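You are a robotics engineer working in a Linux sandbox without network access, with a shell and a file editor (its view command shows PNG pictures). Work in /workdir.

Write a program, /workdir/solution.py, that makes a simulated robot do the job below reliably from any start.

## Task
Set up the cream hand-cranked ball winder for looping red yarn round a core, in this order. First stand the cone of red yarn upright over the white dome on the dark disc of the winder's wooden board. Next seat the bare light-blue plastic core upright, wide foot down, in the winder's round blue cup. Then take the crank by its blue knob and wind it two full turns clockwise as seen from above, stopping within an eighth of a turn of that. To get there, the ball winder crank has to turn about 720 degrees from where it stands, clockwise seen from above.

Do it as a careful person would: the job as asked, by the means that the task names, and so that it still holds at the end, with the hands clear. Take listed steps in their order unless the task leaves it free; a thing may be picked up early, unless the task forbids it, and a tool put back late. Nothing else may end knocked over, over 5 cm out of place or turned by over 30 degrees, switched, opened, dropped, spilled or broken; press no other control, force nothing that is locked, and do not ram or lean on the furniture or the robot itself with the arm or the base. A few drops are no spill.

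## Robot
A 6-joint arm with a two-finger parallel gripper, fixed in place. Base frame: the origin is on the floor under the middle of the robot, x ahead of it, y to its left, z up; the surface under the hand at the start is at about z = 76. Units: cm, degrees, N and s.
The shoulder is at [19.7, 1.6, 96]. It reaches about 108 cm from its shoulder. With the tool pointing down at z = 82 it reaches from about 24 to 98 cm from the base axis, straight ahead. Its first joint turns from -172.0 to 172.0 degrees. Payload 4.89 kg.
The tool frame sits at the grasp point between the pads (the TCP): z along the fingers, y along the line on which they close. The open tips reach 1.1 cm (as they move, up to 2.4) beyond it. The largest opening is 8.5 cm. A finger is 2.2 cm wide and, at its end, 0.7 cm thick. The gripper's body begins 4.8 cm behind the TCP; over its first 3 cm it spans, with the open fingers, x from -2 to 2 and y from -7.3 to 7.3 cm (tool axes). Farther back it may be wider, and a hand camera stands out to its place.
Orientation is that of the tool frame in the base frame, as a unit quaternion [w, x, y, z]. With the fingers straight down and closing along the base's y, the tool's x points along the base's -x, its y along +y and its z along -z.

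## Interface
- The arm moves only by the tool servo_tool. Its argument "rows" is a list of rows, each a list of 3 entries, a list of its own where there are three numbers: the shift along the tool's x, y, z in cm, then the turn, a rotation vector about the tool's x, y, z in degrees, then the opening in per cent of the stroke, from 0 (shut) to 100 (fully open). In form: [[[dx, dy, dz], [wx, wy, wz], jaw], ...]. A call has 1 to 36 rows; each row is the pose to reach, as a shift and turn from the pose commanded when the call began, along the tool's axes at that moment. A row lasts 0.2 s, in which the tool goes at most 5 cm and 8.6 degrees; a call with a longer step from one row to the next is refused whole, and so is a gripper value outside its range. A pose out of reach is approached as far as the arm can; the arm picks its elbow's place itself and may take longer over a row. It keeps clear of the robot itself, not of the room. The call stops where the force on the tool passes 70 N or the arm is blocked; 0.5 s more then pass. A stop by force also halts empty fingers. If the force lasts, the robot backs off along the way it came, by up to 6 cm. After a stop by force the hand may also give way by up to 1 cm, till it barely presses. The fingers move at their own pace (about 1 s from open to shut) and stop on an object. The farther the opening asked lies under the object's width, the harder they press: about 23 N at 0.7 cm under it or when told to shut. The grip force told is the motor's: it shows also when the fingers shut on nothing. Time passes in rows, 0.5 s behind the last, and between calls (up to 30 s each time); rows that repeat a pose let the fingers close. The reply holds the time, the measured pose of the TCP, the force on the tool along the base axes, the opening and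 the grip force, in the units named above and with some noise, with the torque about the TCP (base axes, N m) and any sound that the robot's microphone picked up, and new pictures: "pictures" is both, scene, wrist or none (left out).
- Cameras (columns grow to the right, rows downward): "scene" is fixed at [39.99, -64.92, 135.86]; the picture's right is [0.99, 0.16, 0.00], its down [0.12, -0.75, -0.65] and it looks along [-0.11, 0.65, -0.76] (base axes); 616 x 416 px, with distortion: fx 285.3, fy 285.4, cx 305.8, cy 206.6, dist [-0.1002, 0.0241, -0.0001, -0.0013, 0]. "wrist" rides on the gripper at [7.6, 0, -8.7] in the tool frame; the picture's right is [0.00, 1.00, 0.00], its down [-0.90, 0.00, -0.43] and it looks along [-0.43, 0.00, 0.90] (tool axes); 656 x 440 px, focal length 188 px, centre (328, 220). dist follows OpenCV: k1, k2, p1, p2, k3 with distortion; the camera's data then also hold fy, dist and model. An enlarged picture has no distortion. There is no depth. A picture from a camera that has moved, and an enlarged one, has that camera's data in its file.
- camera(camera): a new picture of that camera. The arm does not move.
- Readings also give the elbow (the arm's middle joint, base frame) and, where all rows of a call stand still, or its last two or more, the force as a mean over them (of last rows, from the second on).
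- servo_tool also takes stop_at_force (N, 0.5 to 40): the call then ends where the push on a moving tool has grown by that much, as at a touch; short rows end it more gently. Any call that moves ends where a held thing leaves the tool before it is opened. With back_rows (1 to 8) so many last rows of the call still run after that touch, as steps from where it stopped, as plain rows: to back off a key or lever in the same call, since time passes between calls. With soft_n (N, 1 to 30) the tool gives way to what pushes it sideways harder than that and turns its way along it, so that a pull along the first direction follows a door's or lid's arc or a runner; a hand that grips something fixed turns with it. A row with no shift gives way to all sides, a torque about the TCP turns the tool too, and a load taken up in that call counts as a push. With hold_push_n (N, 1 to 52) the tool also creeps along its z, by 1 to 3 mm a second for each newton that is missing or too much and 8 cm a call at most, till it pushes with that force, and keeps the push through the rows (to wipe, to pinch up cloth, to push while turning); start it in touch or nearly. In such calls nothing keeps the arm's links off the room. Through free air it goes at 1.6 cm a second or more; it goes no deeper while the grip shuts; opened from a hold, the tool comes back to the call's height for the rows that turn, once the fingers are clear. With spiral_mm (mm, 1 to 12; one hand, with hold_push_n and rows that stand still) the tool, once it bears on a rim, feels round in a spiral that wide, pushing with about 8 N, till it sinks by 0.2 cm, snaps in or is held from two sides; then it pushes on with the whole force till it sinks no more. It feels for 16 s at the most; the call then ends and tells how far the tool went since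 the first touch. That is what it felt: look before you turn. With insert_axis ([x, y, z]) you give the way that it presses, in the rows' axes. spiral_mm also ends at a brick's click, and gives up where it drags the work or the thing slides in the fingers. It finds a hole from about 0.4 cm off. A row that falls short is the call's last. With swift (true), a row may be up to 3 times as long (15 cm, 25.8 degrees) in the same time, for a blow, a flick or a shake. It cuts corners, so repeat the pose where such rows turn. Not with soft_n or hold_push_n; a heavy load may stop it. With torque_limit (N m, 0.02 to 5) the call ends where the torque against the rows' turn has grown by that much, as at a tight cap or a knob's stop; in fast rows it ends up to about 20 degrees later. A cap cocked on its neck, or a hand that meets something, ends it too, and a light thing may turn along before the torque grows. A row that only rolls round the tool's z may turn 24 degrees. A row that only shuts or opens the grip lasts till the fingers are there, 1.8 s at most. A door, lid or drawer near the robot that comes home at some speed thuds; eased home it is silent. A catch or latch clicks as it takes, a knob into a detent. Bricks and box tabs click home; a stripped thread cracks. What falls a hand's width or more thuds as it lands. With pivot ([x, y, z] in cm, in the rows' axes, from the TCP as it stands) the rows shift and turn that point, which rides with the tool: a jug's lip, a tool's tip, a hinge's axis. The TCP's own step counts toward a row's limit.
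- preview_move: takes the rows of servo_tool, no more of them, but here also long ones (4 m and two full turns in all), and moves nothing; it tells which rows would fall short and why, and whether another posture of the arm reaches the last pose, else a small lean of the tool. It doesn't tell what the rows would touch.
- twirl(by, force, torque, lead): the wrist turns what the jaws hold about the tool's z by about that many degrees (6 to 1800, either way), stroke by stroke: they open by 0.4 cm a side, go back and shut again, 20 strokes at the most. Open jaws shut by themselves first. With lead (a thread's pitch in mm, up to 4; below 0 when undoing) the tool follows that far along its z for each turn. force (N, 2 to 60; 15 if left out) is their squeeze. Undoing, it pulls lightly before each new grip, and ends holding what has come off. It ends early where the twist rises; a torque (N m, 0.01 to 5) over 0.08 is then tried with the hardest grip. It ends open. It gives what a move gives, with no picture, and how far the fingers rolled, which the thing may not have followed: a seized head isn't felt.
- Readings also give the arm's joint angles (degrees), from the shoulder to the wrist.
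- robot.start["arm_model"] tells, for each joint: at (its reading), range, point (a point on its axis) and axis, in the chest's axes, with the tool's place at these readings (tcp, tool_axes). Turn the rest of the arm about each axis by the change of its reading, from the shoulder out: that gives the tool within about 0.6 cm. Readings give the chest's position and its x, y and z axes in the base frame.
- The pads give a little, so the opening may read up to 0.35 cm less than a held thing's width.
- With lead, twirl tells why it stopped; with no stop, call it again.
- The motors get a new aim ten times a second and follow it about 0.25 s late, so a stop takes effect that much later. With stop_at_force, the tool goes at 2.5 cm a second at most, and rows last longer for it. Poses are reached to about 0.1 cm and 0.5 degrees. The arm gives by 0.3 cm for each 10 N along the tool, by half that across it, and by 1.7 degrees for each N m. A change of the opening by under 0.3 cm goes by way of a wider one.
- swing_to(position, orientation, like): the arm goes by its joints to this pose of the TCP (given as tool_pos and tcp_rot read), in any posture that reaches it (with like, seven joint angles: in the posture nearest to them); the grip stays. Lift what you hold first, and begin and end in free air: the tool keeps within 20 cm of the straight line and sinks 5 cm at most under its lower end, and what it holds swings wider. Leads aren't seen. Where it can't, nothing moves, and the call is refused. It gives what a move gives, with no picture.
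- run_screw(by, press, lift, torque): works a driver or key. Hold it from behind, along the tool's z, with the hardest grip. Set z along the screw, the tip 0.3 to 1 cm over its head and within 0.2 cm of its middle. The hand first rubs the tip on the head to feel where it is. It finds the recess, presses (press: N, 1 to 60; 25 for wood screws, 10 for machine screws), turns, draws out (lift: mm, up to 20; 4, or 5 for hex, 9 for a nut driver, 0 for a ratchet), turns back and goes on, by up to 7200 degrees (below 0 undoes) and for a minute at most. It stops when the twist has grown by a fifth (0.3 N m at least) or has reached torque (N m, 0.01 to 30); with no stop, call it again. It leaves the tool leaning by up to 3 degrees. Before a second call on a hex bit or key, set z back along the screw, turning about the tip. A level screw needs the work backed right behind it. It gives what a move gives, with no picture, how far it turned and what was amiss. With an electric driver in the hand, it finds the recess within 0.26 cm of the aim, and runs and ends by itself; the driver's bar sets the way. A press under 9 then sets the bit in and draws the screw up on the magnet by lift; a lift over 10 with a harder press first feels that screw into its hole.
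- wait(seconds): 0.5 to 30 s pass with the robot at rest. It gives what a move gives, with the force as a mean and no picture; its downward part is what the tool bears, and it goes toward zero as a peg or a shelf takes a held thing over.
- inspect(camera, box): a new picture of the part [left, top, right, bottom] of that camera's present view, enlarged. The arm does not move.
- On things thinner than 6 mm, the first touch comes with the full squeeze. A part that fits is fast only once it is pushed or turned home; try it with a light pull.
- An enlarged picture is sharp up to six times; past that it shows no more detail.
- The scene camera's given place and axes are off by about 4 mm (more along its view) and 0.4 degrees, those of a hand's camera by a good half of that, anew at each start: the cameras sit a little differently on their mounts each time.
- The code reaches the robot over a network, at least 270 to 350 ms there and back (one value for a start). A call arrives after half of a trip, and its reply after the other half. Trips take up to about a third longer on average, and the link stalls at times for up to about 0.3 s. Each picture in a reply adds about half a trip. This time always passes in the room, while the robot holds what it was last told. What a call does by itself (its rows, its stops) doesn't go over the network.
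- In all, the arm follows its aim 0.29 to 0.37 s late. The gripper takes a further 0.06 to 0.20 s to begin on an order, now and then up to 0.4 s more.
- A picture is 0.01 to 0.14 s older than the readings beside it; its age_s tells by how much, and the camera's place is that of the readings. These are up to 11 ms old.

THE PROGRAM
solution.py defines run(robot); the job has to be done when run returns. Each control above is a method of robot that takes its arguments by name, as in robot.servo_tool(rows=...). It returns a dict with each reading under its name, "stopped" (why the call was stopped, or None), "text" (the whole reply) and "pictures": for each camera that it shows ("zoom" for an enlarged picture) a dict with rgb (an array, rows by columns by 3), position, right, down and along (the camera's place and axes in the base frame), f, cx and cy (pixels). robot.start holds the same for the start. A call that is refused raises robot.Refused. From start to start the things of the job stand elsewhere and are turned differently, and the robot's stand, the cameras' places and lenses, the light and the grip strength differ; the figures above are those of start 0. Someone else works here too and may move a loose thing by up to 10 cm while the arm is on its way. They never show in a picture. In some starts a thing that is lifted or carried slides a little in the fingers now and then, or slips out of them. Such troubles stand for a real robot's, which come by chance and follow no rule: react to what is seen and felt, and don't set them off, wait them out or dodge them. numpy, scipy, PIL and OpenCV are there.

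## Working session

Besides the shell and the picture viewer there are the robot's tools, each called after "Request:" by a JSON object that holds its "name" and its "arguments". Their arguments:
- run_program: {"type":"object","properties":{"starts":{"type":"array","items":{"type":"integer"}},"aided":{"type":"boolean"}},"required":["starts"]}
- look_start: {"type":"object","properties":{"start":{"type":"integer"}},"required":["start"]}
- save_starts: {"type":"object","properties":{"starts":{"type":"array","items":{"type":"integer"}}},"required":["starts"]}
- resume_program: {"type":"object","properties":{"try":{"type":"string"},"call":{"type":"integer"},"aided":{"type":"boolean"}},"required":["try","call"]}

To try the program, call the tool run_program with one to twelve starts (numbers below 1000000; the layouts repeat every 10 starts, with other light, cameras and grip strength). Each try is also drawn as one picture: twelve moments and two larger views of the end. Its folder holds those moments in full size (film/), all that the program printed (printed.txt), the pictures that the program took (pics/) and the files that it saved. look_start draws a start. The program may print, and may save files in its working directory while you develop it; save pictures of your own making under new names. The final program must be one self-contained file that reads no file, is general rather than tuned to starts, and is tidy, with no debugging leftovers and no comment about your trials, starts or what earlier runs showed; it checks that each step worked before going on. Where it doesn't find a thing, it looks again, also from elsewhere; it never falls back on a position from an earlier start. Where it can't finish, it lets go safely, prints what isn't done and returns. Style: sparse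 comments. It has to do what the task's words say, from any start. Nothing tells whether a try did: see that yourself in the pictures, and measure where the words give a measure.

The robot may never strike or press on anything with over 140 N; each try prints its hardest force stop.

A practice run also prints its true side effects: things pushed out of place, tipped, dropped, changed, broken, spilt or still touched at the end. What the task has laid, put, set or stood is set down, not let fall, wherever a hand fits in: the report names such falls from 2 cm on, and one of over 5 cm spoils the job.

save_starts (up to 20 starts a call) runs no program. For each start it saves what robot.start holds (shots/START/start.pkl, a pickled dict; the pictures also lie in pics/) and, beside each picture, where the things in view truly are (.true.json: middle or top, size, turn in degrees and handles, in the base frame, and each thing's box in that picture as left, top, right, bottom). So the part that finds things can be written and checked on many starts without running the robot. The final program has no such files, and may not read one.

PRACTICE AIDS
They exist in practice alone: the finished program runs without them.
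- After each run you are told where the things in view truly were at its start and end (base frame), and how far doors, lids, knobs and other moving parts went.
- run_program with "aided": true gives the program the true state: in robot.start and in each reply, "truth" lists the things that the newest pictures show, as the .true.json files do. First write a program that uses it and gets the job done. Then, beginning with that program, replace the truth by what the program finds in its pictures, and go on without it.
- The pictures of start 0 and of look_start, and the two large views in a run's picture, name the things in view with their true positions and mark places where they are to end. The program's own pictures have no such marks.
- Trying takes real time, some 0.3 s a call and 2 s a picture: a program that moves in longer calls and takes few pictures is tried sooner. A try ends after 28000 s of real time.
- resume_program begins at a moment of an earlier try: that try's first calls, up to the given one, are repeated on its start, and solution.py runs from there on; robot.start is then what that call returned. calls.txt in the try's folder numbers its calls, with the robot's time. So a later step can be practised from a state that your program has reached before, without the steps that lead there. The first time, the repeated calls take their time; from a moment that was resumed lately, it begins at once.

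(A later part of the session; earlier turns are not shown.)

View /tmp/m.png

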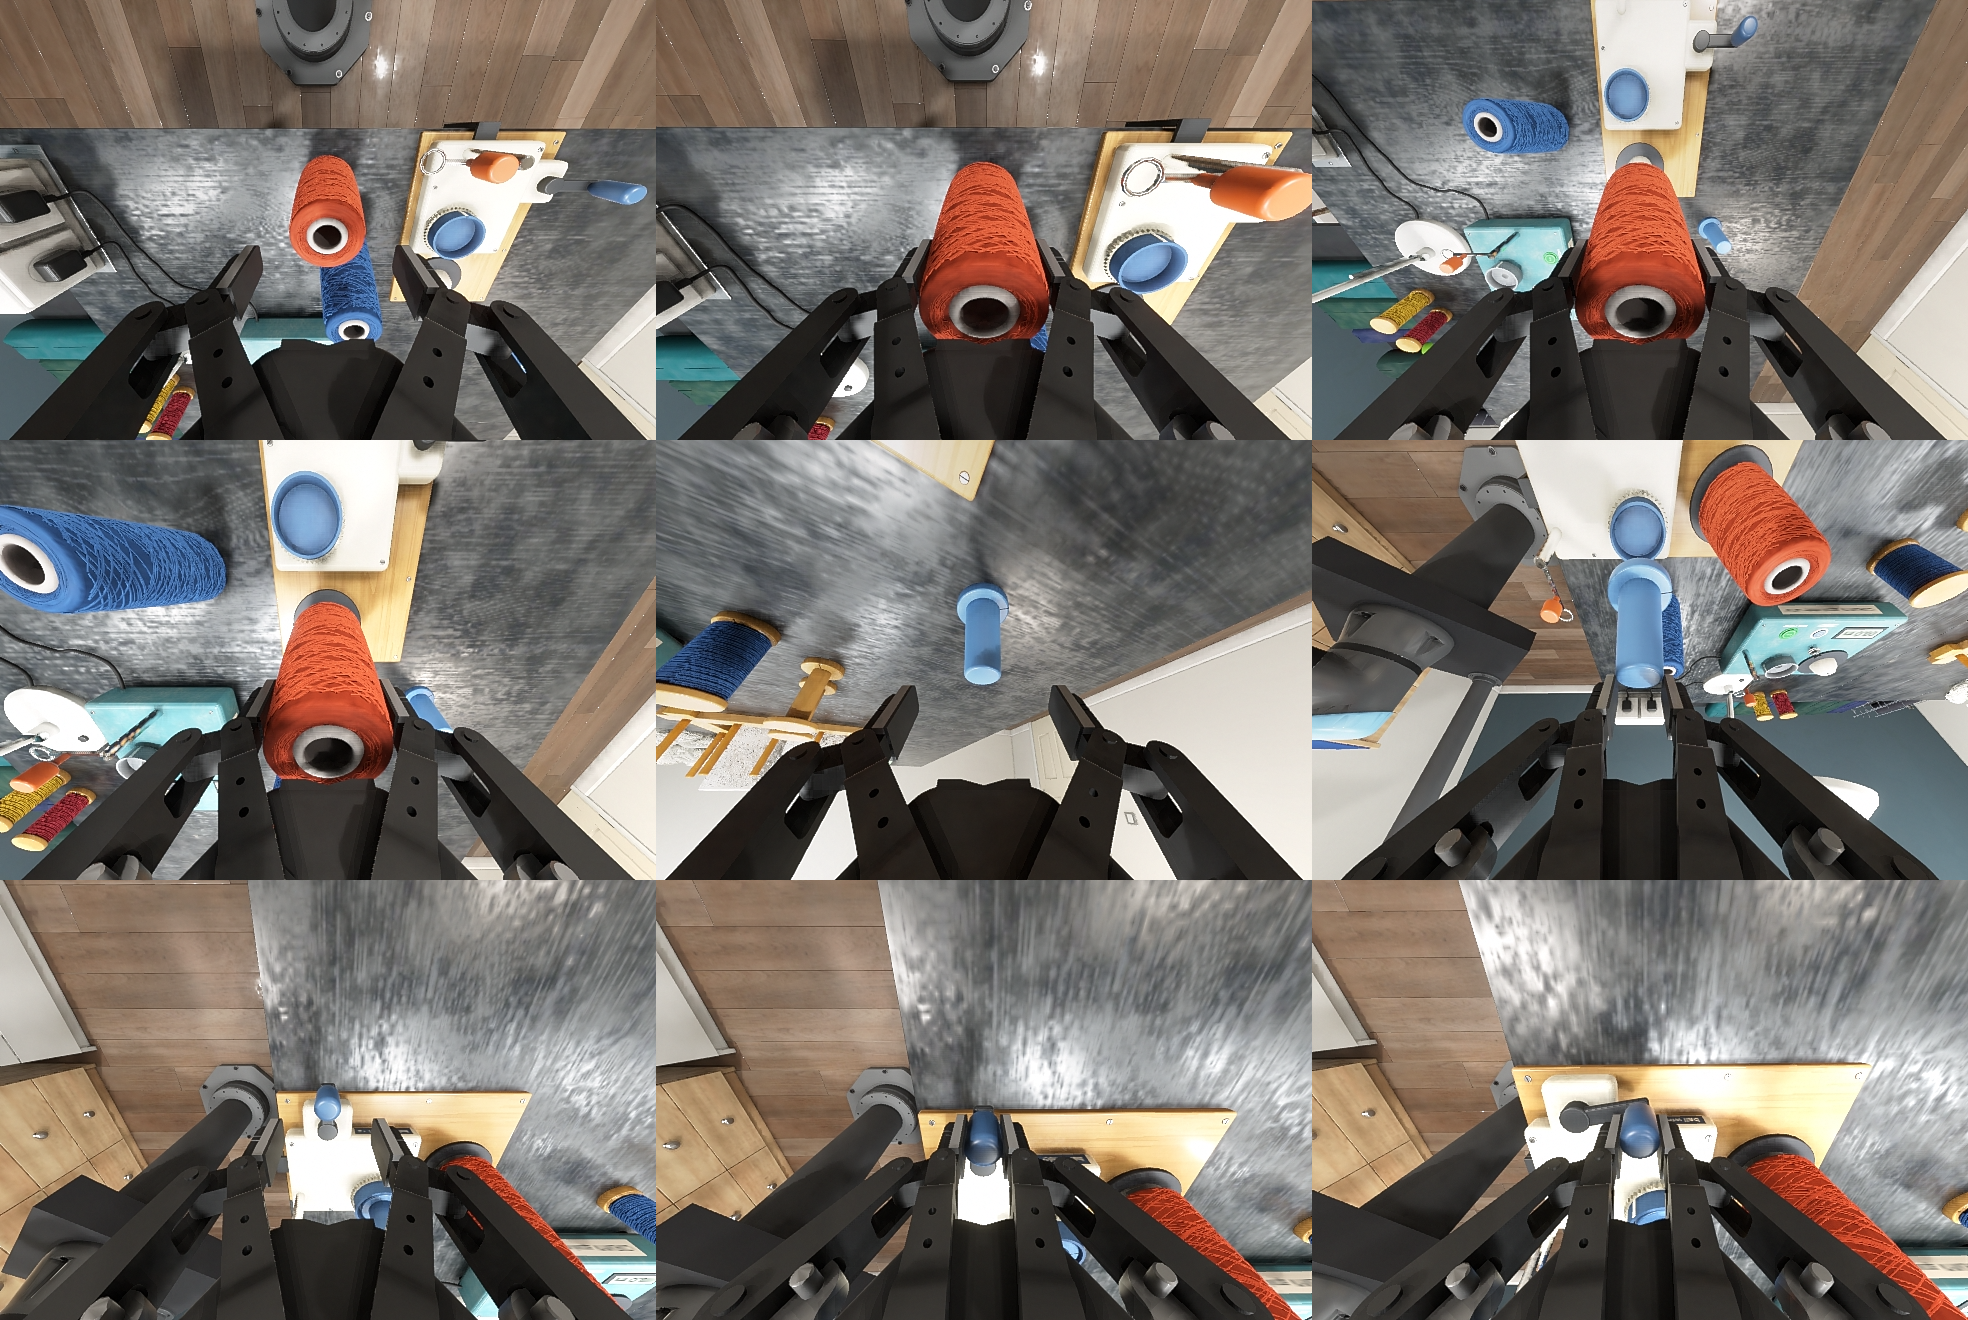

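```bash
cd /workdir; cat > dev/base2.py <<'EOF'
import numpy as np, pickle
from scipy.spatial.transform import Rotation as Rot
UP = np.array([0,0,1.0])
def quat_R(q):
    return Rot.from_quat([q[1], q[2], q[3], q[0]]).as_matrix()
def tool_R(cam_az, lean=0.0):
    a, t = np.radians(cam_az), np.radians(lean)
    h = np.array([np.cos(a), np.sin(a), 0.0]); up = np.array([0, 0, 1.0])
    z = -up*np.cos(t) + h*np.sin(t)
    x = h*np.cos(t) + up*np.sin(t)
    return np.column_stack([x, np.cross(z, x), z])
def ik(p, R):
    z = R[:,2]; w3 = p-24.2*z
    d = w3-[6,0,96]; r = np.hypot(*d[:2])
    q1 = np.arctan2(d[1],d[0])-np.arcsin(min(1,13.4/r))
    n = np.array([-np.sin(q1),np.cos(q1),0]); rad = np.array([np.cos(q1),np.sin(q1),0])
    a5 = np.cross(z,n); a5 /= np.linalg.norm(a5)
    w2 = w3-10*a5; e = w2-[6,0,96]
    L = np.hypot(e@rad, e[2])
    q7 = np.degrees(np.arctan2(R[:,1]@a5*-1, -R[:,0]@a5))
    return L, np.degrees(q1), q7, w2
class Arm:
    def __init__(s, robot):
        s.r = robot; s.last = robot.start; s.jaw = 100.0; s.ap, s.aR = s.p, s.R
    @property
    def p(s): return np.array(s.last['tool_pos'], float)
    @property
    def R(s): return quat_R(s.last['tcp_rot'])
    def follow(s, poses, pictures=None, **kw):
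        for i in range(0, len(poses), 36):
            part = poses[i:i+36]
            rows = [[(s.aR.T@(p-s.ap)).tolist(), Rot.from_matrix(s.aR.T@R).as_rotvec(degrees=True).tolist(), s.jaw] for p, R in part]
            if pictures and i+36 >= len(poses): kw['pictures'] = pictures
            s.last = s.r.servo_tool(rows=rows, **kw)
            if s.last['stopped']:
                print('STOP', s.last['stopped']); s.ap, s.aR = s.p, s.R
                return False
            s.ap, s.aR = part[-1]
        return True
    def move(s, p, R=None, step=3.0, turn=7.0, hold=0, **kw):
        p = np.array(p, float); R = s.aR if R is None else R
        p0, R0 = s.ap, s.aR
        rv = Rot.from_matrix(R0.T@R).as_rotvec()
        dq = ik(p,R)[2]-ik(p0,R0)[2]
        if abs(rv[2]) > 1 and dq*rv[2] < 0: rv = rv*(1-2*np.pi/np.linalg.norm(rv))
        n = max(1, int(np.ceil(max(np.linalg.norm(p-p0)/step, np.degrees(np.linalg.norm(rv))/turn))))
        poses = [(p0+(p-p0)*i/n, R0@Rot.from_rotvec(rv*i/n).as_matrix()) for i in range(1, n+1)]
        return s.follow(poses+[poses[-1]]*hold, **kw)
    def trim(s):
        e0 = s.ap-s.p, Rot.from_matrix(s.R.T@s.aR).as_rotvec(degrees=True)
        s.last = s.r.servo_tool(rows=[[(s.R.T@e0[0]).tolist(), e0[1].tolist(), s.jaw]]*2)
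        print('   trim', np.round(e0,2).tolist(), '->', np.round(s.ap-s.p,2), np.round(Rot.from_matrix(s.R.T@s.aR).as_rotvec(degrees=True),2))
    def grip(s, jaw, n=2, **kw):
        s.jaw = jaw
        s.last = s.r.servo_tool(rows=[[[0,0,0],[0,0,0],jaw]]*n, **kw)
        return s.last
    def show(s, tag=''):
        l = s.last
        print(tag, 't', l['clock'], 'p', l['tool_pos'], 'F', l.get('mean force', l['wrist_force']), 'M', l['moment'], 'gap', l['finger_gap'], l['grasp_force'], 'q7', l['joint angles'][6], round(ik(s.p,s.R)[2],1), 'q4', l['joint angles'][3])
def find(truth, name, key=None):
    return [t for t in truth if t['name'] == name and (key is None or key in t)]
EOF
cat dev/base2.py > solution.py; cat >> solution.py <<'EOF'

def run(robot):
    a = Arm(robot)
    T = robot.start['truth']
    chuck = np.array(find(T,'ball winder chuck','top')[0]['top']); wy = find(T,'ball winder chuck','top')[0]['yaw']
    seat = np.array(find(T,'ball winder cone seat')[0]['top'])
    piv = np.array(find(T,'ball winder crank')[0]['pivot']); knob = np.array(find(T,'ball winder crank')[0]['handles'][0])
    side = (wy-90) % 360
    st = {}
    def note(T):
        for t in find(T,'small yarn cone'):
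            st['red' if abs((t['yaw']-wy+180)%360-180) > 1 else 'blue'] = t
        for t in find(T,'ball winder core'): st['core'] = t
    note(T)
    def tell(tag):
        a.show(tag)
        T = a.last.get('truth',[]); note(T)
        print('    ', [(t['name'][-4:], t['centre'], t['yaw'], t['tilt']) for t in T if t['name'] in ('small yarn cone','ball winder core')], [l for l in a.last['text'].split('\n') if l.split(':')[0] not in ('clock','tool_pos','tcp_rot','wrist_force','moment','finger_gap','grasp_force','joint angles','elbow','chest position','chest axes',"joints allow a turn about the tool's z of",'mean force')])
    def lost():
        a.last = robot.wait(seconds=3); a.move(a.p+[0,0,1], pictures='both'); tell('LOST')
    def approach(key, zs, R):
        for _ in range(3):
            c = np.array(st[key]['centre'])
            for z in zs:
                a.move(np.array([*c[:2],0])+z, R, pictures='wrist'); tell('over')
                if np.linalg.norm(np.array(st[key]['centre'])-c) > 0.3:
                    print('MOVED', c, st[key]['centre']); a.move(np.array([*c[:2],0])+zs[0], R); break
            else: return c
    R = tool_R(side+90)
    a.move([*a.p[:2],110])
    cone = approach('red', [106*UP, 97*UP], R)
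    a.trim()
    a.move([*cone[:2],90], R, step=1.5); tell('down')
    a.grip(0, pictures='wrist'); tell('grip')
    ok = a.move([*cone[:2],109.5], R, step=2, hold=3, pictures='wrist'); tell('lift')
    if not ok: return lost()
    ok = a.move([*seat[:2],109.5], R, step=2, hold=3, pictures='wrist'); tell('carry')
    if not ok: return lost()
    ok = a.move([*seat[:2],97], R, step=2, hold=3, pictures='wrist'); tell('lower')
    if not ok: return lost()
    a.trim()
    a.move([*seat[:2],90], R, step=0.4, stop_at_force=5); tell('set')
    a.grip(100)
    a.move([*seat[:2],106], R, pictures='wrist'); tell('clear')
    core = np.array(st['core']['centre'])
    az = np.degrees(np.arctan2(core[1], core[0]-6))+180
    for lean in range(0,45,5):
        R = tool_R(az, -lean)
        if ik(np.array([*core[:2], 83.5]), R)[0] < 80.7: break
    print('lean', lean)
    back = -R[:,2]+0.25*R[:,0]*[1,1,0]
    core = approach('core', [83.5*UP+20*back, 83.5*UP+5*back], R); g = np.array([*core[:2], 83.5])
    a.trim()
    a.move(g, R, step=1.5); tell('down')
    a.grip(0, pictures='wrist'); tell('grip')
    ok = a.move(g+24*back, R, step=2, hold=3, pictures='wrist'); tell('lift')
    if not ok: return lost()
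    R = tool_R(side, -lean)
    ok = a.move([*chuck[:2],105.5], R, step=2, hold=3, pictures='wrist'); tell('carry')
    if not ok: return lost()
    ok = a.move([*chuck[:2],92.5], R, step=2, hold=3, pictures='wrist'); tell('lower')
    if not ok: return lost()
    a.trim()
    a.move([*chuck[:2],87], R, step=0.3, stop_at_force=5); tell('set')
    a.grip(70)
    a.move(a.p-8*R[:,2], R, pictures='wrist'); tell('clear')
    ang = np.degrees(np.arctan2(*(knob-piv)[1::-1]))
    at = lambda t, z: np.array([piv[0]+5*np.cos(np.radians(t)), piv[1]+5*np.sin(np.radians(t)), z])
    for k in range(4):
        off = min((0,180), key=lambda o: abs(ik(at(ang,85), tool_R(ang+o))[2]+90))
        a.move(at(ang,96), tool_R(ang+off), pictures='wrist'); tell('above'); print(find(a.last['truth'],'ball winder crank'))
        if a.last['joint angles'][6] > -15: print('no range')
        a.move(at(ang,84.8), step=2); a.trim()
        a.grip(0); tell('grip')
        for j in range(2):
            ok = a.follow([(at(t,84.8), tool_R(t+off)) for t in ang-np.arange(1,16)*6]); tell('crank')
            ang -= 90
            if not ok: break
        a.grip(60); a.move(at(ang,96))
        if not ok: break
    a.move(a.p+[0,0,10], pictures='wrist'); tell('end')
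EOF
```

```text
(no output)
```

Request:
{"name": "run_program", "arguments": {"starts": [0,1,8,13,14,15], "aided": true}}

```text
start 0: the program crashed; ended at 57 s after 23 calls; force stops 0; side effects: core is still touched; picture: runs/004_start0/film.png
truly, at the start (base frame, cm): small yarn cone middle [38.2, -30.7, 84.7], turned -135.0 degrees; ball winder cone seat top [66.1, -29.3, 77.8], turned 135.0 degrees; ball winder core middle [88.9, -27.5, 80.7], turned 82.0 degrees; ball winder chuck top [56.0, -22.1, 81.4], turned 135.0 degrees; ball winder crank middle [61.5, -6.3, 82.3], turned to 0.0 degrees (shut 0.0, open 360.0); spool winder plug middle [10.2, -60.8, 82.8], turned 135.0 degrees; small yarn cone middle [47.9, -36.6, 84.7], turned 135.0 degrees; desk lamp plug middle [17.0, -67.6, 82.8], turned 135.0 degrees; spool winder cord middle [28.6, -63.2, 76.6]; spool winder guide arm middle [54.4, -59.4, 89.0], turned to 0.0 degrees (shut 0.0, open 75.0); desk lamp cord middle [25.5, -70.7, 76.7]; ball winder guide arm middle [45.9, -16.3, 86.8], turned to 0.0 degrees (shut 0.0, open 75.0)
truly, at the end (base frame, cm): small yarn cone middle [66.0, -29.7, 86.5], turned -134.0 degrees; ball winder core middle [65.2, -23.3, 90.3], turned -118.0 degrees; ball winder chuck top [56.0, -22.1, 81.4], turned 135.0 degrees; ball winder crank middle [61.5, -6.3, 82.3], turned to 0.0 degrees (shut 0.0, open 360.0); ball winder chuck middle [56.0, -22.1, 81.1], turned to 0.0 degrees (shut 0.0, open 360.0); ball winder guide arm middle [45.9, -16.3, 86.8], turned to 0.0 degrees (shut 0.0, open 75.0); small yarn cone middle [47.9, -36.6, 84.7], turned 135.0 degrees; spool winder run key middle [65.1, -58.0, 82.4], slid to -0.0 (shut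 0.0, open 0.2); spool winder guide arm middle [54.4, -59.4, 89.0], turned to 0.0 degrees (shut 0.0, open 75.0); full spool middle [82.7, -57.3, 81.1], turned 135.0 degrees
truly, parts that move: ball winder crank turns from 0 (shut) to 360 (open) degrees: 0 at the start, 0 to 0 on the way, 0 at the end; spool winder guide arm turns from 0 (shut) to 75 (open) degrees: 0 at the start, 0 to 0 on the way, 0 at the end; ball winder guide arm turns from 0 (shut) to 75 (open) degrees: 0 at the start, 0 to 0 on the way, 0 at the end; ball winder chuck turns from 0 (shut) to 360 (open) degrees: 0 at the start, 0 to 0 on the way, 0 at the end; spool winder run key slides from 0 (shut) to 2 (open) mm: -0 at the start, -0 to -0 on the way, -0 at the end; spool winder chuck turns from 0 (shut) to 360 (open) degrees: -0 at the start, -0 to -0 on the way, -0 at the end; counter zero key slides from 0 (shut) to 2 (open) mm: -0 at the start, -0 to -0 on the way, -0 at the end
.1
     [('cone', [66.0, -29.5, 86.5], -135.0, 0), ('core', [88.9, -27.5, 80.7], 82.0, 0), ('cone', [47.9, -36.6, 84.7], 135.0, 0)] []
over t 36.2 p [87.79, -27.02, 88.53] F [-0.8, -0.8, 0.0] M [0.01, 0.01, -0.02] gap 8.5 0.1 q7 -8.8 8.8 q4 39.0
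     [('cone', [66.0, -29.5, 86.5], -135.0, 0), ('core', [88.9, -27.5, 80.7], 82.0, 0), ('cone', [47.9, -36.6, 84.7], 135.0, 0)] []
   trim [[-0.08, -0.09, -0.03], [-0.26, -0.19, 0.05]] -> [0.01 0.01 0.04] [0.36 0.06 0.05]
down t 39.5 p [88.84, -27.44, 83.48] F [-0.2, -0.1, -0.1] M [0.02, 0.02, -0.01] gap 8.5 0.1 q7 -9.0 9.0 q4 38.7
     [('cone', [66.0, -29.5, 86.5], -135.0, 0), ('core', [88.9, -27.5, 80.7], 82.0, 0), ('cone', [47.9, -36.6, 84.7], 135.0, 0)] []
grip t 41.6 p [88.83, -27.44, 83.51] F [-0.07, -0.13, 0.14] M [-0.01, 0.02, 0.0] gap 3.44 23.1 q7 -9.0 9.0 q4 38.8
     [('cone', [66.0, -29.5, 86.5], -135.0, 0), ('core', [88.9, -27.4, 80.8], 82.0, 0), ('cone', [47.9, -36.6, 84.7], 135.0, 0)] []
lift t 46.0 p [83.07, -25.77, 107.33] F [-0.6, -0.04, -0.23] M [-0.01, 0.0, 0.01] gap 3.44 23.0 q7 -9.8 9.8 q4 31.6
     [('cone', [66.0, -29.5, 86.5], -135.0, 0), ('core', [83.1, -25.8, 104.6], 82.0, 0), ('cone', [47.9, -36.6, 84.7], 135.0, 0)] []
carry t 53.2 p [65.29, -23.32, 106.14] F [-0.05, -0.11, -0.39] M [-0.02, 0.01, -0.01] gap 3.44 23.1 q7 -175.2 175.2 q4 80.3
     [('cone', [66.0, -29.5, 86.5], -135.0, 0), ('core', [65.3, -23.3, 103.4], -118.0, 1), ('cone', [47.9, -36.6, 84.7], 135.0, 0)] []
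lower t 56.3 p [65.23, -23.34, 93.12] F [0.36, 2.36, 0.45] M [0.15, 0.01, 0.01] gap 3.44 22.5 q7 -175.3 175.4 q4 92.8
     [('cone', [66.0, -29.7, 86.5], -134.0, 1), ('core', [65.2, -23.3, 90.4], -118.0, 1), ('cone', [47.9, -36.6, 84.7], 135.0, 0)] []
Traceback (most recent call last):
  File "solution.py", line 124, in run
    a.trim()
    ~~~~~~^^
  File "solution.py", line 51, in trim
    s.last = s.r.servo_tool(rows=[[(s.R.T@e0[0]).tolist(), e0[1].tolist(), s.jaw]]*2)
             ~~~~~~~~~~~~~~^^^^^^^^^^^^^^^^^^^^^^^^^^^^^^^^^^^^^^^^^^^^^^^^^^^^^^^^^^
Refused: row 1 steps farther than a row can; nothing moved

start 1: the program crashed; ended at 70 s after 28 calls; force stops 0; side effects: core is still touched; picture: runs/004_start1/film.png
truly, at the start (base frame, cm): small yarn cone middle [36.1, -77.2, 84.7], turned 2.0 degrees; ball winder cone seat top [57.5, -49.0, 77.8], turned -180.0 degrees; ball winder core middle [83.9, -24.4, 80.7], turned 117.0 degrees; ball winder chuck top [45.2, -51.0, 81.4], turned -180.0 degrees; ball winder crank middle [38.0, -36.0, 82.3], turned to 0.0 degrees (shut 0.0, open 360.0); ball winder guide arm middle [34.0, -54.0, 86.8], turned to 0.0 degrees (shut 0.0, open 75.0); ball winder chuck middle [45.2, -51.0, 81.1], turned to 0.0 degrees (shut 0.0, open 360.0)
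truly, at the end (base frame, cm): small yarn cone middle [57.7, -48.9, 86.5], turned 2.0 degrees; ball winder cone seat top [57.5, -49.0, 77.8], turned -180.0 degrees; ball winder core middle [64.9, -36.5, 90.5], turned -97.0 degrees; ball winder chuck top [45.2, -51.0, 81.4], turned -180.0 degrees; ball winder crank middle [38.0, -36.0, 82.3], turned to 0.0 degrees (shut 0.0, open 360.0); ball winder chuck middle [45.2, -51.0, 81.1], turned to 0.0 degrees (shut 0.0, open 360.0); small yarn cone middle [55.0, -60.7, 84.8], turned 180.0 degrees; full spool middle [89.0, -57.0, 81.1], turned -180.0 degrees; ball winder guide arm middle [34.0, -54.0, 86.8], turned to 0.0 degrees (shut 0.0, open 75.0); empty spool middle [96.0, -50.0, 81.1], turned -180.0 degrees; spool winder guide arm middle [70.5, -78.5, 89.0], turned to 0.0 degrees (shut 0.0, open 75.0); empty spool middle [104.0, -52.0, 81.1], turned -180.0 degrees
truly, parts that move: ball winder crank turns from 0 (shut) to 360 (open) degrees: 0 at the start, 0 to 0 on the way, 0 at the end; ball winder guide arm turns from 0 (shut) to 75 (open) degrees: 0 at the start, 0 to 0 on the way, 0 at the end; ball winder chuck turns from 0 (shut) to 360 (open) degrees: 0 at the start, 0 to 0 on the way, 0 at the end; spool winder guide arm turns from 0 (shut) to 75 (open) degrees: 0 at the start, 0 to 0 on the way, 0 at the end; spool winder run key slides from 0 (shut) to 2 (open) mm: -0 at the start, -0 to -0 on the way, -0 at the end; spool winder chuck turns from 0 (shut) to 360 (open) degrees: -0 at the start, -0 to -0 on the way, -0 at the end
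86.71, -21.09, 103.54] F [-0.3, 0.2, -0.2] M [0.02, 0.0, -0.02] gap 8.5 0.2 q7 -6.5 6.5 q4 29.5
     [('cone', [57.7, -48.9, 86.5], 2.0, 0), ('core', [91.4, -22.8, 80.7], 113.0, 0)] []
over t 49.3 p [90.08, -22.42, 88.49] F [-0.1, -0.1, 0.6] M [-0.01, 0.0, -0.03] gap 8.5 0.0 q7 -6.4 6.4 q4 35.4
     [('cone', [57.7, -48.9, 86.5], 2.0, 0), ('core', [91.4, -22.8, 80.7], 113.0, 0)] []
   trim [[0.13, -0.01, 0.01], [0.1, -0.13, 0.01]] -> [-0.06 -0.06 -0.03] [ 0.1  -0.13  0.01]
down t 52.6 p [91.59, -22.76, 83.5] F [-0.1, -0.3, 0.5] M [-0.01, 0.01, 0.01] gap 8.5 0.0 q7 -6.2 6.2 q4 32.4
     [('cone', [57.7, -48.9, 86.5], 2.0, 0), ('core', [91.4, -22.8, 80.7], 113.0, 0)] []
grip t 54.9 p [91.57, -22.79, 83.52] F [-0.02, -0.16, 0.04] M [-0.02, 0.0, 0.04] gap 3.48 37.1 q7 -6.2 6.2 q4 32.6
     [('cone', [57.7, -48.9, 86.5], 2.0, 0), ('core', [91.4, -22.8, 80.7], 113.0, 0)] []
lift t 59.2 p [85.78, -21.05, 107.54] F [-0.2, 0.03, -0.07] M [0.0, 0.0, 0.03] gap 3.48 36.8 q7 -6.7 6.7 q4 24.4
     [('cone', [57.7, -48.9, 86.5], 2.0, 0), ('core', [85.6, -21.0, 104.8], 113.0, 0)] []
carry t 66.1 p [64.84, -36.45, 106.24] F [0.2, 0.9, 0.1] M [0.02, 0.02, 0.01] gap 3.48 36.2 q7 -175.5 175.4 q4 69.2
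     [('cone', [57.7, -48.9, 86.5], 2.0, 0), ('core', [64.9, -36.6, 103.5], -97.0, 1), ('cone', [55.0, -60.7, 84.8], 180.0, 1)] ['out of reach, approached as far as the arm can: row 1 (row 1: joint 6 at its end (1 is at the shoulder); short by 1.0 cm and 7.0 degrees)']
lower t 69.2 p [64.77, -36.36, 93.27] F [0.01, -0.12, -0.47] M [-0.02, 0.04, 0.0] gap 3.48 36.4 q7 -175.5 175.5 q4 82.3
     [('cone', [57.7, -48.9, 86.5], 2.0, 0), ('core', [64.9, -36.5, 90.5], -97.0, 1), ('cone', [55.0, -60.7, 84.8], 180.0, 1)] []
Traceback (most recent call last):
  File "solution.py", line 124, in run
    a.trim()
    ~~~~~~^^
  File "solution.py", line 51, in trim
    s.last = s.r.servo_tool(rows=[[(s.R.T@e0[0]).tolist(), e0[1].tolist(), s.jaw]]*2)
             ~~~~~~~~~~~~~~^^^^^^^^^^^^^^^^^^^^^^^^^^^^^^^^^^^^^^^^^^^^^^^^^^^^^^^^^^
Refused: row 1 steps farther than a row can; nothing moved

start 8: the program crashed; ended at 64 s after 26 calls; force stops 0; side effects: feed cone tipped; core is still touched; picture: runs/004_start8/film.png
truly, at the start (base frame, cm): small yarn cone middle [45.5, -34.7, 84.7], turned -133.0 degrees; ball winder cone seat top [69.6, -25.8, 77.8], turned 135.0 degrees; ball winder core middle [94.0, -43.0, 80.7], turned -100.0 degrees; ball winder chuck top [59.5, -18.5, 81.4], turned 135.0 degrees; ball winder crank middle [65.1, -2.8, 82.3], turned to 0.0 degrees (shut 0.0, open 360.0); spool winder guide arm middle [58.0, -55.9, 89.0], turned to 0.0 degrees (shut 0.0, open 75.0); desk lamp plug middle [20.5, -64.1, 82.8], turned 135.0 degrees; spool winder plug middle [13.7, -57.3, 82.8], turned 135.0 degrees; spool winder cord middle [32.1, -59.7, 76.6]; small yarn cone middle [57.3, -38.9, 84.7], turned 135.0 degrees; desk lamp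 cord middle [29.0, -67.2, 76.7]; spool winder chuck middle [63.6, -65.1, 83.5], turned to -0.0 degrees (shut 0.0, open 360.0)
truly, at the end (base frame, cm): small yarn cone middle [81.5, -29.4, 80.4], turned -101.0 degrees; ball winder cone seat top [69.6, -25.8, 77.8], turned 135.0 degrees; ball winder core middle [64.9, -25.0, 89.8], turned 63.0 degrees; ball winder chuck top [59.5, -18.5, 81.4], turned 135.0 degrees; ball winder crank middle [65.1, -2.8, 82.3], turned to 0.0 degrees (shut 0.0, open 360.0); ball winder chuck middle [59.5, -18.5, 81.1], turned to 0.0 degrees (shut 0.0, open 360.0); small yarn cone middle [57.3, -38.9, 84.7], turned 135.0 degrees; ball winder guide arm middle [49.5, -12.7, 86.8], turned to 0.0 degrees (shut 0.0, open 75.0); spool winder guide arm middle [58.0, -55.9, 89.0], turned to 0.0 degrees (shut 0.0, open 75.0); full spool middle [86.3, -53.7, 81.1], turned 135.0 degrees; spool winder chuck middle [63.6, -65.1, 83.5], turned to -0.0 degrees (shut 0.0, open 360.0); spool winder middle [68.6, -64.3, 80.8], turned 135.0 degrees; empty spool middle [96.2, -53.7, 81.1], turned 135.0 degrees
truly, parts that move: ball winder crank turns from 0 (shut) to 360 (open) degrees: 0 at the start, 0 to 0 on the way, 0 at the end; spool winder guide arm turns from 0 (shut) to 75 (open) degrees: 0 at the start, 0 to 0 on the way, 0 at the end; spool winder chuck turns from 0 (shut) to 360 (open) degrees: -0 at the start, -0 to -0 on the way, -0 at the end; ball winder guide arm turns from 0 (shut) to 75 (open) degrees: 0 at the start, 0 to 0 on the way, 0 at the end; ball winder chuck turns from 0 (shut) to 360 (open) degrees: 0 at the start, 0 to 0 on the way, 0 at the end; spool winder run key slides from 0 (shut) to 2 (open) mm: -0 at the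 start, -0 to -0 on the way, -0 at the end; counter zero key slides from 0 (shut) to 2 (open) mm: -0 at the start, -0 to -0 on the way, -0 at the end
ne', [69.7, -26.1, 86.5], -133.0, 0), ('core', [87.3, -43.8, 80.7], -101.0, 0), ('cone', [57.3, -38.9, 84.7], 135.0, 0)] []
over t 42.5 p [84.67, -42.48, 88.14] F [-0.1, 0.6, -0.6] M [0.01, 0.0, 0.0] gap 8.55 0.0 q7 -11.4 11.4 q4 57.3
     [('cone', [69.7, -26.1, 86.5], -133.0, 0), ('core', [87.3, -43.8, 80.7], -101.0, 0), ('cone', [57.3, -38.9, 84.7], 135.0, 0)] []
   trim [[0.04, -0.05, 0.06], [0.13, -0.52, -0.02]] -> [-0.01  0.04  0.02] [-0.14  0.37 -0.  ]
down t 45.8 p [87.32, -43.78, 83.49] F [0.9, 0.7, -0.1] M [-0.05, -0.03, 0.0] gap 8.55 0.1 q7 -11.0 10.9 q4 50.8
     [('cone', [69.7, -26.1, 86.5], -133.0, 0), ('core', [87.3, -43.8, 80.7], -101.0, 0), ('cone', [57.3, -38.9, 84.7], 135.0, 0)] []
grip t 47.9 p [87.3, -43.79, 83.5] F [0.12, 0.15, 0.1] M [0.02, 0.02, -0.03] gap 3.49 19.6 q7 -11.0 10.9 q4 50.9
     [('cone', [69.7, -26.1, 86.5], -133.0, 0), ('core', [87.3, -43.8, 80.8], -101.0, 0), ('cone', [57.3, -38.9, 84.7], 135.0, 0)] []
lift t 52.4 p [74.82, -37.67, 105.98] F [-0.44, 0.02, -0.01] M [-0.02, 0.01, -0.01] gap 3.49 20.0 q7 -13.2 13.1 q4 71.9
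     [('cone', [69.7, -26.1, 86.5], -133.0, 0), ('core', [74.8, -37.7, 103.2], -101.0, 0), ('cone', [57.3, -38.9, 84.7], 135.0, 0)] []
carry t 60.0 p [64.78, -24.76, 105.54] F [0.1, 0.28, -0.29] M [0.01, 0.0, -0.02] gap 3.49 19.6 q7 -175.3 175.3 q4 60.1
     [('cone', [69.7, -26.1, 86.5], -133.0, 0), ('core', [64.8, -24.8, 102.8], 64.0, 1), ('cone', [57.3, -38.9, 84.7], 135.0, 0)] []
lower t 63.1 p [64.67, -24.84, 92.4] F [0.16, -0.13, -0.49] M [-0.01, 0.01, 0.02] gap 3.49 19.7 q7 -175.4 175.4 q4 74.5
     [('cone', [81.5, -29.4, 80.4], -101.0, 101), ('core', [64.9, -25.0, 89.8], 63.0, 37), ('cone', [57.3, -38.9, 84.7], 135.0, 0)] []
Traceback (most recent call last):
  File "solution.py", line 124, in run
    a.trim()
    ~~~~~~^^
  File "solution.py", line 51, in trim
    s.last = s.r.servo_tool(rows=[[(s.R.T@e0[0]).tolist(), e0[1].tolist(), s.jaw]]*2)
             ~~~~~~~~~~~~~~^^^^^^^^^^^^^^^^^^^^^^^^^^^^^^^^^^^^^^^^^^^^^^^^^^^^^^^^^^
Refused: row 1 steps farther than a row can; nothing moved

start 13: the program ran to its end; ended at 51 s after 21 calls; force stops 0; side effects: none; picture: runs/004_start13/film.png
truly, at the start (base frame, cm): small yarn cone middle [38.5, -32.2, 84.7], turned -35.0 degrees; ball winder cone seat top [66.1, -29.3, 77.8], turned 135.0 degrees; ball winder core middle [82.2, -28.4, 80.7], turned -149.0 degrees; ball winder chuck top [56.0, -22.1, 81.4], turned 135.0 degrees; ball winder crank middle [61.5, -6.4, 82.3], turned to 0.0 degrees (shut 0.0, open 360.0); ball winder guide arm middle [45.9, -16.3, 86.8], turned to 0.0 degrees (shut 0.0, open 75.0); small yarn cone middle [57.3, -46.0, 84.7], turned 135.0 degrees; spool winder guide arm middle [54.4, -59.4, 89.0], turned to 0.0 degrees (shut 0.0, open 75.0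); ball winder chuck middle [56.0, -22.1, 81.1], turned to 0.0 degrees (shut 0.0, open 360.0)
truly, at the end (base frame, cm): small yarn cone middle [65.9, -29.3, 86.5], turned -34.0 degrees; ball winder core middle [76.6, -26.3, 81.9], turned -175.0 degrees; ball winder chuck top [56.0, -22.1, 81.4], turned 135.0 degrees; ball winder crank middle [61.5, -6.4, 82.3], turned to 0.0 degrees (shut 0.0, open 360.0); ball winder chuck middle [56.0, -22.1, 81.1], turned to 0.0 degrees (shut 0.0, open 360.0); small yarn cone middle [57.3, -46.0, 84.7], turned 135.0 degrees; ball winder guide arm middle [45.9, -16.3, 86.8], turned to 0.0 degrees (shut 0.0, open 75.0); full spool middle [82.7, -57.3, 81.1], turned 135.0 degrees; spool winder run key middle [65.1, -58.0, 82.4], slid to -0.0 (shut 0.0, open 0.2); spool winder guide arm middle [54.4, -59.4, 89.0], turned to 0.0 degrees (shut 0.0, open 75.0); empty spool middle [92.6, -57.3, 81.1], turned 135.0 degrees
truly, parts that move: ball winder crank turns from 0 (shut) to 360 (open) degrees: 0 at the start, 0 to 0 on the way, 0 at the end; ball winder guide arm turns from 0 (shut) to 75 (open) degrees: 0 at the start, 0 to 0 on the way, 0 at the end; spool winder guide arm turns from 0 (shut) to 75 (open) degrees: 0 at the start, 0 to 0 on the way, 0 at the end; ball winder chuck turns from 0 (shut) to 360 (open) degrees: 0 at the start, 0 to 0 on the way, 0 at the end; spool winder run key slides from 0 (shut) to 2 (open) mm: -0 at the start, -0 to -0 on the way, -0 at the end; spool winder chuck turns from 0 (shut) to 360 (open) degrees: -0 at the start, -0 to -0 on the way, -0 at the end; counter zero key slides from 0 (shut) to 2 (open) mm: -0 at the start, -0 to -0 on the way, -0 at the end
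ed; the commanded pose now lies on the row's line, as far along as the tool got
set t 27.1 p [65.97, -29.35, 92.1] F [-0.2, 0.9, -0.3] M [-0.06, -0.02, 0.05] gap 6.46 28.5 q7 7.2 -7.3 q4 87.6
     [('cone', [65.9, -29.3, 86.5], -34.0, 0), ('core', [82.2, -28.4, 80.7], -149.0, 0), ('cone', [57.3, -46.0, 84.7], 135.0, 0)] ["stopped in row 15: the force on the tool changed by as much as was asked; the commanded pose now lies on the row's line, as far along as the tool got"]
clear t 30.8 p [66.08, -29.28, 106.07] F [0.6, -0.2, 0.1] M [0.01, 0.0, 0.03] gap 8.47 0.1 q7 7.3 -7.4 q4 74.2
     [('cone', [65.9, -29.3, 86.5], -34.0, 0), ('core', [82.2, -28.4, 80.7], -149.0, 0), ('cone', [57.3, -46.0, 84.7], 135.0, 0)] []
lean 0
over t 32.8 p [77.41, -26.45, 103.52] F [-0.2, -0.4, -0.8] M [-0.01, 0.02, -0.03] gap 8.47 0.1 q7 -10.2 10.3 q4 55.5
     [('cone', [65.9, -29.3, 86.5], -34.0, 0), ('core', [82.2, -28.4, 80.7], -149.0, 0), ('cone', [57.3, -46.0, 84.7], 135.0, 0)] []
over t 35.1 p [81.03, -27.96, 88.34] F [0.5, -0.1, 0.1] M [0.02, 0.02, -0.03] gap 8.47 0.1 q7 -9.8 9.8 q4 59.6
     [('cone', [65.9, -29.3, 86.5], -34.0, 0), ('core', [82.2, -28.4, 80.7], -149.0, 0), ('cone', [57.3, -46.0, 84.7], 135.0, 0)] []
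   trim [[-0.0, -0.0, 0.16], [0.11, -0.02, 0.16]] -> [ 0.04  0.01 -0.08] [ 0.11 -0.02  0.16]
down t 38.4 p [82.1, -28.5, 83.55] F [0.3, 0.9, -0.1] M [-0.01, 0.0, -0.04] gap 8.47 0.1 q7 -9.7 9.8 q4 58.9
     [('cone', [65.9, -29.3, 86.5], -34.0, 0), ('core', [82.2, -28.4, 80.7], -149.0, 0), ('cone', [57.3, -46.0, 84.7], 135.0, 0)] []
grip t 40.7 p [82.09, -28.51, 83.52] F [0.07, -0.09, 0.09] M [0.0, 0.01, -0.03] gap 3.47 28.5 q7 -9.4 9.4 q4 59.0
     [('cone', [65.9, -29.3, 86.5], -34.0, 0), ('core', [82.1, -28.5, 80.7], -149.0, 0), ('cone', [57.3, -46.0, 84.7], 135.0, 0)] []
STOP stopped in row 16: the held thing left the tool; the commanded pose is now the measured one
lift t 45.4 p [76.61, -26.28, 107.66] F [-0.07, 0.5, 0.07] M [0.01, -0.04, 0.02] gap 0.0 23.7 q7 -10.1 10.1 q4 51.9
     [('cone', [65.9, -29.3, 86.5], -34.0, 0), ('core', [76.6, -26.3, 81.9], -175.0, 0), ('cone', [57.3, -46.0, 84.7], 135.0, 0)] ['heard: thud', 'stopped in row 16: the held thing left the tool; the commanded pose is now the measured one']
LOST t 50.5 p [76.6, -26.29, 108.63] F [-0.6, 0.3, 0.4] M [0.02, 0.0, 0.0] gap 0.0 23.2 q7 -10.1 10.1 q4 50.4
     [('cone', [65.9, -29.3, 86.5], -34.0, 0), ('core', [76.6, -26.3, 81.9], -175.0, 0), ('cone', [57.3, -46.0, 84.7], 135.0, 0)] []

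start 14: the program ran to its end; ended at 62 s after 24 calls; force stops 1, the hardest at 70 N; side effects: core is still touched; picture: runs/004_start14/film.png
truly, at the start (base frame, cm): small yarn cone middle [45.0, -44.3, 84.7], turned -133.0 degrees; ball winder cone seat top [66.1, -29.3, 77.8], turned 135.0 degrees; ball winder core middle [73.5, -47.4, 80.7], turned 114.0 degrees; ball winder chuck top [56.0, -22.1, 81.4], turned 135.0 degrees; ball winder crank middle [61.5, -6.4, 82.3], turned to 0.0 degrees (shut 0.0, open 360.0); desk lamp plug middle [17.0, -67.6, 82.8], turned 135.0 degrees; spool winder plug middle [10.2, -60.8, 82.8], turned 135.0 degrees; spool winder cord middle [28.6, -63.2, 76.6]; desk lamp cord middle [25.5, -70.7, 76.7]; spool winder guide arm middle [54.4, -59.4, 89.0], turned to 0.0 degrees (shut 0.0, open 75.0); desk lamp middle [49.4, -89.0, 98.8], turned 45.0 degrees; small yarn cone middle [57.3, -46.0, 84.7], turned 135.0 degrees
truly, at the end (base frame, cm): small yarn cone middle [66.4, -29.3, 86.5], turned -131.0 degrees; ball winder core middle [60.7, -29.5, 100.3], turned -72.0 degrees; ball winder chuck top [56.0, -22.1, 81.4], turned 135.0 degrees; ball winder crank middle [61.5, -6.4, 82.3], turned to 0.0 degrees (shut 0.0, open 360.0); ball winder chuck middle [56.0, -22.1, 81.1], turned to 0.0 degrees (shut 0.0, open 360.0); small yarn cone middle [57.3, -46.0, 84.7], turned 135.0 degrees; ball winder guide arm middle [45.9, -16.3, 86.8], turned to 0.0 degrees (shut 0.0, open 75.0); spool winder guide arm middle [54.4, -59.4, 89.0], turned to 0.0 degrees (shut 0.0, open 75.0); spool winder run key middle [65.1, -58.0, 82.4], slid to -0.0 (shut 0.0, open 0.2); counter zero key middle [69.6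, -62.6, 82.4], slid to -0.0 (shut 0.0, open 0.2); full spool middle [82.7, -57.3, 81.1], turned 135.0 degrees; spool winder chuck middle [60.1, -68.6, 83.5], turned to -0.0 degrees (shut 0.0, open 360.0); spool winder middle [65.1, -67.9, 80.8], turned 135.0 degrees
truly, parts that move: ball winder crank turns from 0 (shut) to 360 (open) degrees: 0 at the start, 0 to 0 on the way, 0 at the end; spool winder guide arm turns from 0 (shut) to 75 (open) degrees: 0 at the start, 0 to 0 on the way, 0 at the end; ball winder guide arm turns from 0 (shut) to 75 (open) degrees: 0 at the start, 0 to 0 on the way, 0 at the end; spool winder run key slides from 0 (shut) to 2 (open) mm: -0 at the start, -0 to -0 on the way, -0 at the end; ball winder chuck turns from 0 (shut) to 360 (open) degrees: 0 at the start, 0 to 0 on the way, 0 at the end; spool winder chuck turns from 0 (shut) to 360 (open) degrees: -0 at the start, -0 to -0 on the way, -0 at the end; counter zero key slides from 0 (shut) to 2 (open) mm: -0 at the start, -0 to -0 on the way, -0 at the end
 51.7
     [('cone', [66.1, -29.2, 86.5], -132.0, 0), ('core', [73.5, -47.4, 80.7], 114.0, 0), ('cone', [57.3, -46.0, 84.7], 135.0, 0)] []
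over t 36.0 p [72.35, -46.67, 88.54] F [0.0, -0.4, -0.5] M [0.0, -0.03, -0.01] gap 8.51 0.0 q7 -9.5 9.4 q4 56.4
     [('cone', [66.1, -29.2, 86.5], -132.0, 0), ('core', [73.5, -47.4, 80.7], 114.0, 0), ('cone', [57.3, -46.0, 84.7], 135.0, 0)] []
   trim [[0.13, -0.01, -0.04], [-0.14, -0.07, -0.09]] -> [-0.    0.09  0.03] [-0.11  0.03 -0.09]
down t 39.3 p [73.57, -47.46, 83.51] F [-0.4, 0.2, -0.7] M [-0.02, 0.01, 0.01] gap 8.51 0.0 q7 -9.4 9.3 q4 55.4
     [('cone', [66.1, -29.2, 86.5], -132.0, 0), ('core', [73.5, -47.4, 80.7], 114.0, 0), ('cone', [57.3, -46.0, 84.7], 135.0, 0)] []
grip t 41.6 p [73.57, -47.46, 83.54] F [0.23, 0.04, 0.08] M [0.02, 0.04, 0.0] gap 3.44 37.9 q7 -9.5 9.5 q4 55.4
     [('cone', [66.1, -29.2, 86.5], -132.0, 0), ('core', [73.5, -47.4, 80.8], 115.0, 0), ('cone', [57.3, -46.0, 84.7], 135.0, 0)] []
lift t 46.0 p [68.49, -43.9, 107.52] F [-0.09, 0.09, -0.37] M [-0.02, -0.01, 0.01] gap 3.44 38.0 q7 -10.2 10.2 q4 49.3
     [('cone', [66.1, -29.2, 86.5], -132.0, 0), ('core', [68.4, -43.8, 104.7], 115.0, 0), ('cone', [57.3, -46.0, 84.7], 135.0, 0)] []
carry t 53.4 p [60.56, -29.29, 106.25] F [0.0, -0.3, -0.3] M [-0.02, -0.04, 0.02] gap 3.44 38.0 q7 -175.5 175.4 q4 83.2
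     [('cone', [66.1, -29.2, 86.5], -132.0, 0), ('core', [60.6, -29.4, 103.5], -76.0, 0), ('cone', [57.3, -46.0, 84.7], 135.0, 0)] ['out of reach, approached as far as the arm can: row 1 (row 1: joint 6 at its end (1 is at the shoulder); short by 0.5 cm and 7.0 degrees)']
STOP stopped in row 6: the force on the tool passed its limit at 70 N (the readings are from after the stop); the commanded pose is now the measured one
lower t 55.7 p [60.62, -29.5, 100.89] F [-1.5, 0.9, 6.7] M [0.1, -0.1, -0.01] gap 3.59 38.0 q7 -176.5 176.5 q4 90.6
     [('cone', [66.4, -29.3, 86.5], -131.0, 0), ('core', [60.6, -29.4, 99.6], -72.0, 12), ('cone', [57.3, -46.0, 84.7], 135.0, 0)] ['stops so far: 1, the hardest at 70 N', 'stopped in row 6: the force on the tool passed its limit at 70 N (the readings are from after the stop); the commanded pose is now the measured one']
LOST t 61.7 p [60.75, -29.59, 101.58] F [-1.0, 0.1, -0.1] M [0.02, 0.02, -0.02] gap 3.59 37.6 q7 -175.7 175.7 q4 89.3
     [('cone', [66.4, -29.3, 86.5], -131.0, 0), ('core', [60.7, -29.5, 100.3], -72.0, 12), ('cone', [57.3, -46.0, 84.7], 135.0, 0)] ['stops so far: 1, the hardest at 70 N']

start 15: the program ran to its end; ended at 52 s after 21 calls; force stops 0; side effects: none; picture: runs/004_start15/film.png
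truly, at the start (base frame, cm): small yarn cone middle [40.3, -36.5, 84.7], turned 16.0 degrees; ball winder cone seat top [66.1, -29.3, 77.8], turned 135.0 degrees; ball winder core middle [87.5, -40.3, 80.7], turned 32.0 degrees; ball winder chuck top [56.0, -22.1, 81.4], turned 135.0 degrees; ball winder crank middle [61.5, -6.4, 82.3], turned to 0.0 degrees (shut 0.0, open 360.0); ball winder guide arm middle [45.9, -16.3, 86.8], turned to 0.0 degrees (shut 0.0, open 75.0); ball winder chuck middle [56.0, -22.1, 81.1], turned to 0.0 degrees (shut 0.0, open 360.0); small yarn cone middle [55.9, -44.5, 84.7], turned 135.0 degrees
truly, at the end (base frame, cm): small yarn cone middle [65.8, -29.3, 86.5], turned 18.0 degrees; ball winder core middle [84.2, -38.5, 80.7], turned 36.0 degrees; ball winder chuck top [56.0, -22.1, 81.4], turned 135.0 degrees; ball winder crank middle [61.5, -6.4, 82.3], turned to 0.0 degrees (shut 0.0, open 360.0); full spool middle [82.7, -57.3, 81.1], turned 135.0 degrees; empty spool middle [92.6, -57.3, 81.1], turned 135.0 degrees; small yarn cone middle [55.9, -44.5, 84.7], turned 135.0 degrees; spool winder run key middle [65.1, -58.0, 82.4], slid to -0.0 (shut 0.0, open 0.2); counter zero key middle [69.6, -62.6, 82.4], slid to -0.0 (shut 0.0, open 0.2); ball winder chuck middle [56.0, -22.1, 81.1], turned to 0.0 degrees (shut 0.0, open 360.0); spool winder guide arm middle [54.4, -59.4, 89.0], turned to 0.0 degrees (shut 0.0, open 75.0); empty spool middle [96.9, -64.3, 81.1], turned 135.0 degrees; spool winder middle [65.1, -67.9, 80.8], turned 135.0 degrees; spool winder chuck middle [60.1, -68.6, 83.5], turned to -0.0 degrees (shut 0.0, open 360.0); ball winder guide arm middle [45.9, -16.3, 86.8], turned to 0.0 degrees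 (shut 0.0, open 75.0)
truly, parts that move: ball winder crank turns from 0 (shut) to 360 (open) degrees: 0 at the start, 0 to 0 on the way, 0 at the end; ball winder guide arm turns from 0 (shut) to 75 (open) degrees: 0 at the start, 0 to 0 on the way, 0 at the end; ball winder chuck turns from 0 (shut) to 360 (open) degrees: 0 at the start, 0 to 0 on the way, 0 at the end; spool winder guide arm turns from 0 (shut) to 75 (open) degrees: 0 at the start, 0 to 0 on the way, 0 at the end; spool winder run key slides from 0 (shut) to 2 (open) mm: -0 at the start, -0 to -0 on the way, -0 at the end; spool winder chuck turns from 0 (shut) to 360 (open) degrees: -0 at the start, -0 to -0 on the way, -0 at the end; counter zero key slides from 0 (shut) to 2 (open) mm: -0 at the start, -0 to -0 on the way, -0 at the end
anged by as much as was asked; the commanded pose now lies on the row's line, as far along as the tool got
set t 28.8 p [65.92, -29.38, 92.16] F [-0.6, -0.6, 0.1] M [0.0, 0.01, 0.0] gap 6.42 36.8 q7 7.4 -7.3 q4 87.8
     [('cone', [65.8, -29.3, 86.5], 18.0, 0), ('core', [87.5, -40.3, 80.7], 32.0, 0), ('cone', [55.9, -44.5, 84.7], 135.0, 0)] ["stopped in row 15: the force on the tool changed by as much as was asked; the commanded pose now lies on the row's line, as far along as the tool got"]
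clear t 32.6 p [66.18, -29.12, 106.13] F [-0.1, 0.7, 0.1] M [0.01, -0.01, 0.02] gap 8.52 0.1 q7 7.7 -7.8 q4 74.3
     [('cone', [65.8, -29.3, 86.5], 18.0, 0), ('core', [87.5, -40.3, 80.7], 32.0, 0), ('cone', [55.9, -44.5, 84.7], 135.0, 0)] []
lean 5
over t 35.0 p [81.53, -37.18, 103.39] F [-0.1, -0.4, -0.4] M [0.0, 0.02, -0.02] gap 8.52 0.1 q7 -9.4 9.4 q4 37.1
     [('cone', [65.8, -29.3, 86.5], 18.0, 0), ('core', [87.5, -40.3, 80.7], 32.0, 0), ('cone', [55.9, -44.5, 84.7], 135.0, 0)] []
over t 37.5 p [86.02, -39.42, 88.49] F [-0.2, -1.0, 0.4] M [0.01, -0.02, 0.0] gap 8.52 0.1 q7 -8.8 8.8 q4 35.6
     [('cone', [65.8, -29.3, 86.5], 18.0, 0), ('core', [87.5, -40.3, 80.7], 32.0, 0), ('cone', [55.9, -44.5, 84.7], 135.0, 0)] []
   trim [[-0.03, -0.13, -0.01], [0.42, -0.16, -0.08]] -> [-0.01 -0.04  0.02] [-0.1   0.09  0.05]
down t 40.8 p [87.52, -40.34, 83.55] F [0.0, 0.2, -0.5] M [0.0, -0.03, 0.01] gap 8.52 0.0 q7 -8.6 8.7 q4 31.8
     [('cone', [65.8, -29.3, 86.5], 18.0, 0), ('core', [87.5, -40.3, 80.7], 32.0, 0), ('cone', [55.9, -44.5, 84.7], 135.0, 0)] []
grip t 43.0 p [87.51, -40.35, 83.55] F [0.14, -0.01, 0.09] M [0.0, 0.01, 0.07] gap 3.45 41.8 q7 -8.6 8.7 q4 31.8
     [('cone', [65.8, -29.3, 86.5], 18.0, 0), ('core', [87.5, -40.3, 80.7], 32.0, 0), ('cone', [55.9, -44.5, 84.7], 135.0, 0)] []
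STOP stopped in row 12: the held thing left the tool; the commanded pose is now the measured one
lift t 46.4 p [81.87, -37.42, 101.9] F [1.0, -1.4, -3.4] M [0.04, 0.04, 0.02] gap 0.02 31.0 q7 -9.2 9.2 q4 38.3
     [('cone', [65.8, -29.3, 86.5], 18.0, 0), ('core', [84.2, -38.5, 80.7], 36.0, 0), ('cone', [55.9, -44.5, 84.7], 135.0, 0)] ['heard: thud', 'stopped in row 12: the held thing left the tool; the commanded pose is now the measured one']
LOST t 51.6 p [81.76, -37.26, 103.4] F [0.0, -0.4, 0.2] M [0.02, 0.03, -0.03] gap 0.02 31.2 q7 -9.2 9.2 q4 36.8
     [('cone', [65.8, -29.3, 86.5], 18.0, 0), ('core', [84.2, -38.5, 80.7], 36.0, 0), ('cone', [55.9, -44.5, 84.7], 135.0, 0)] []
```

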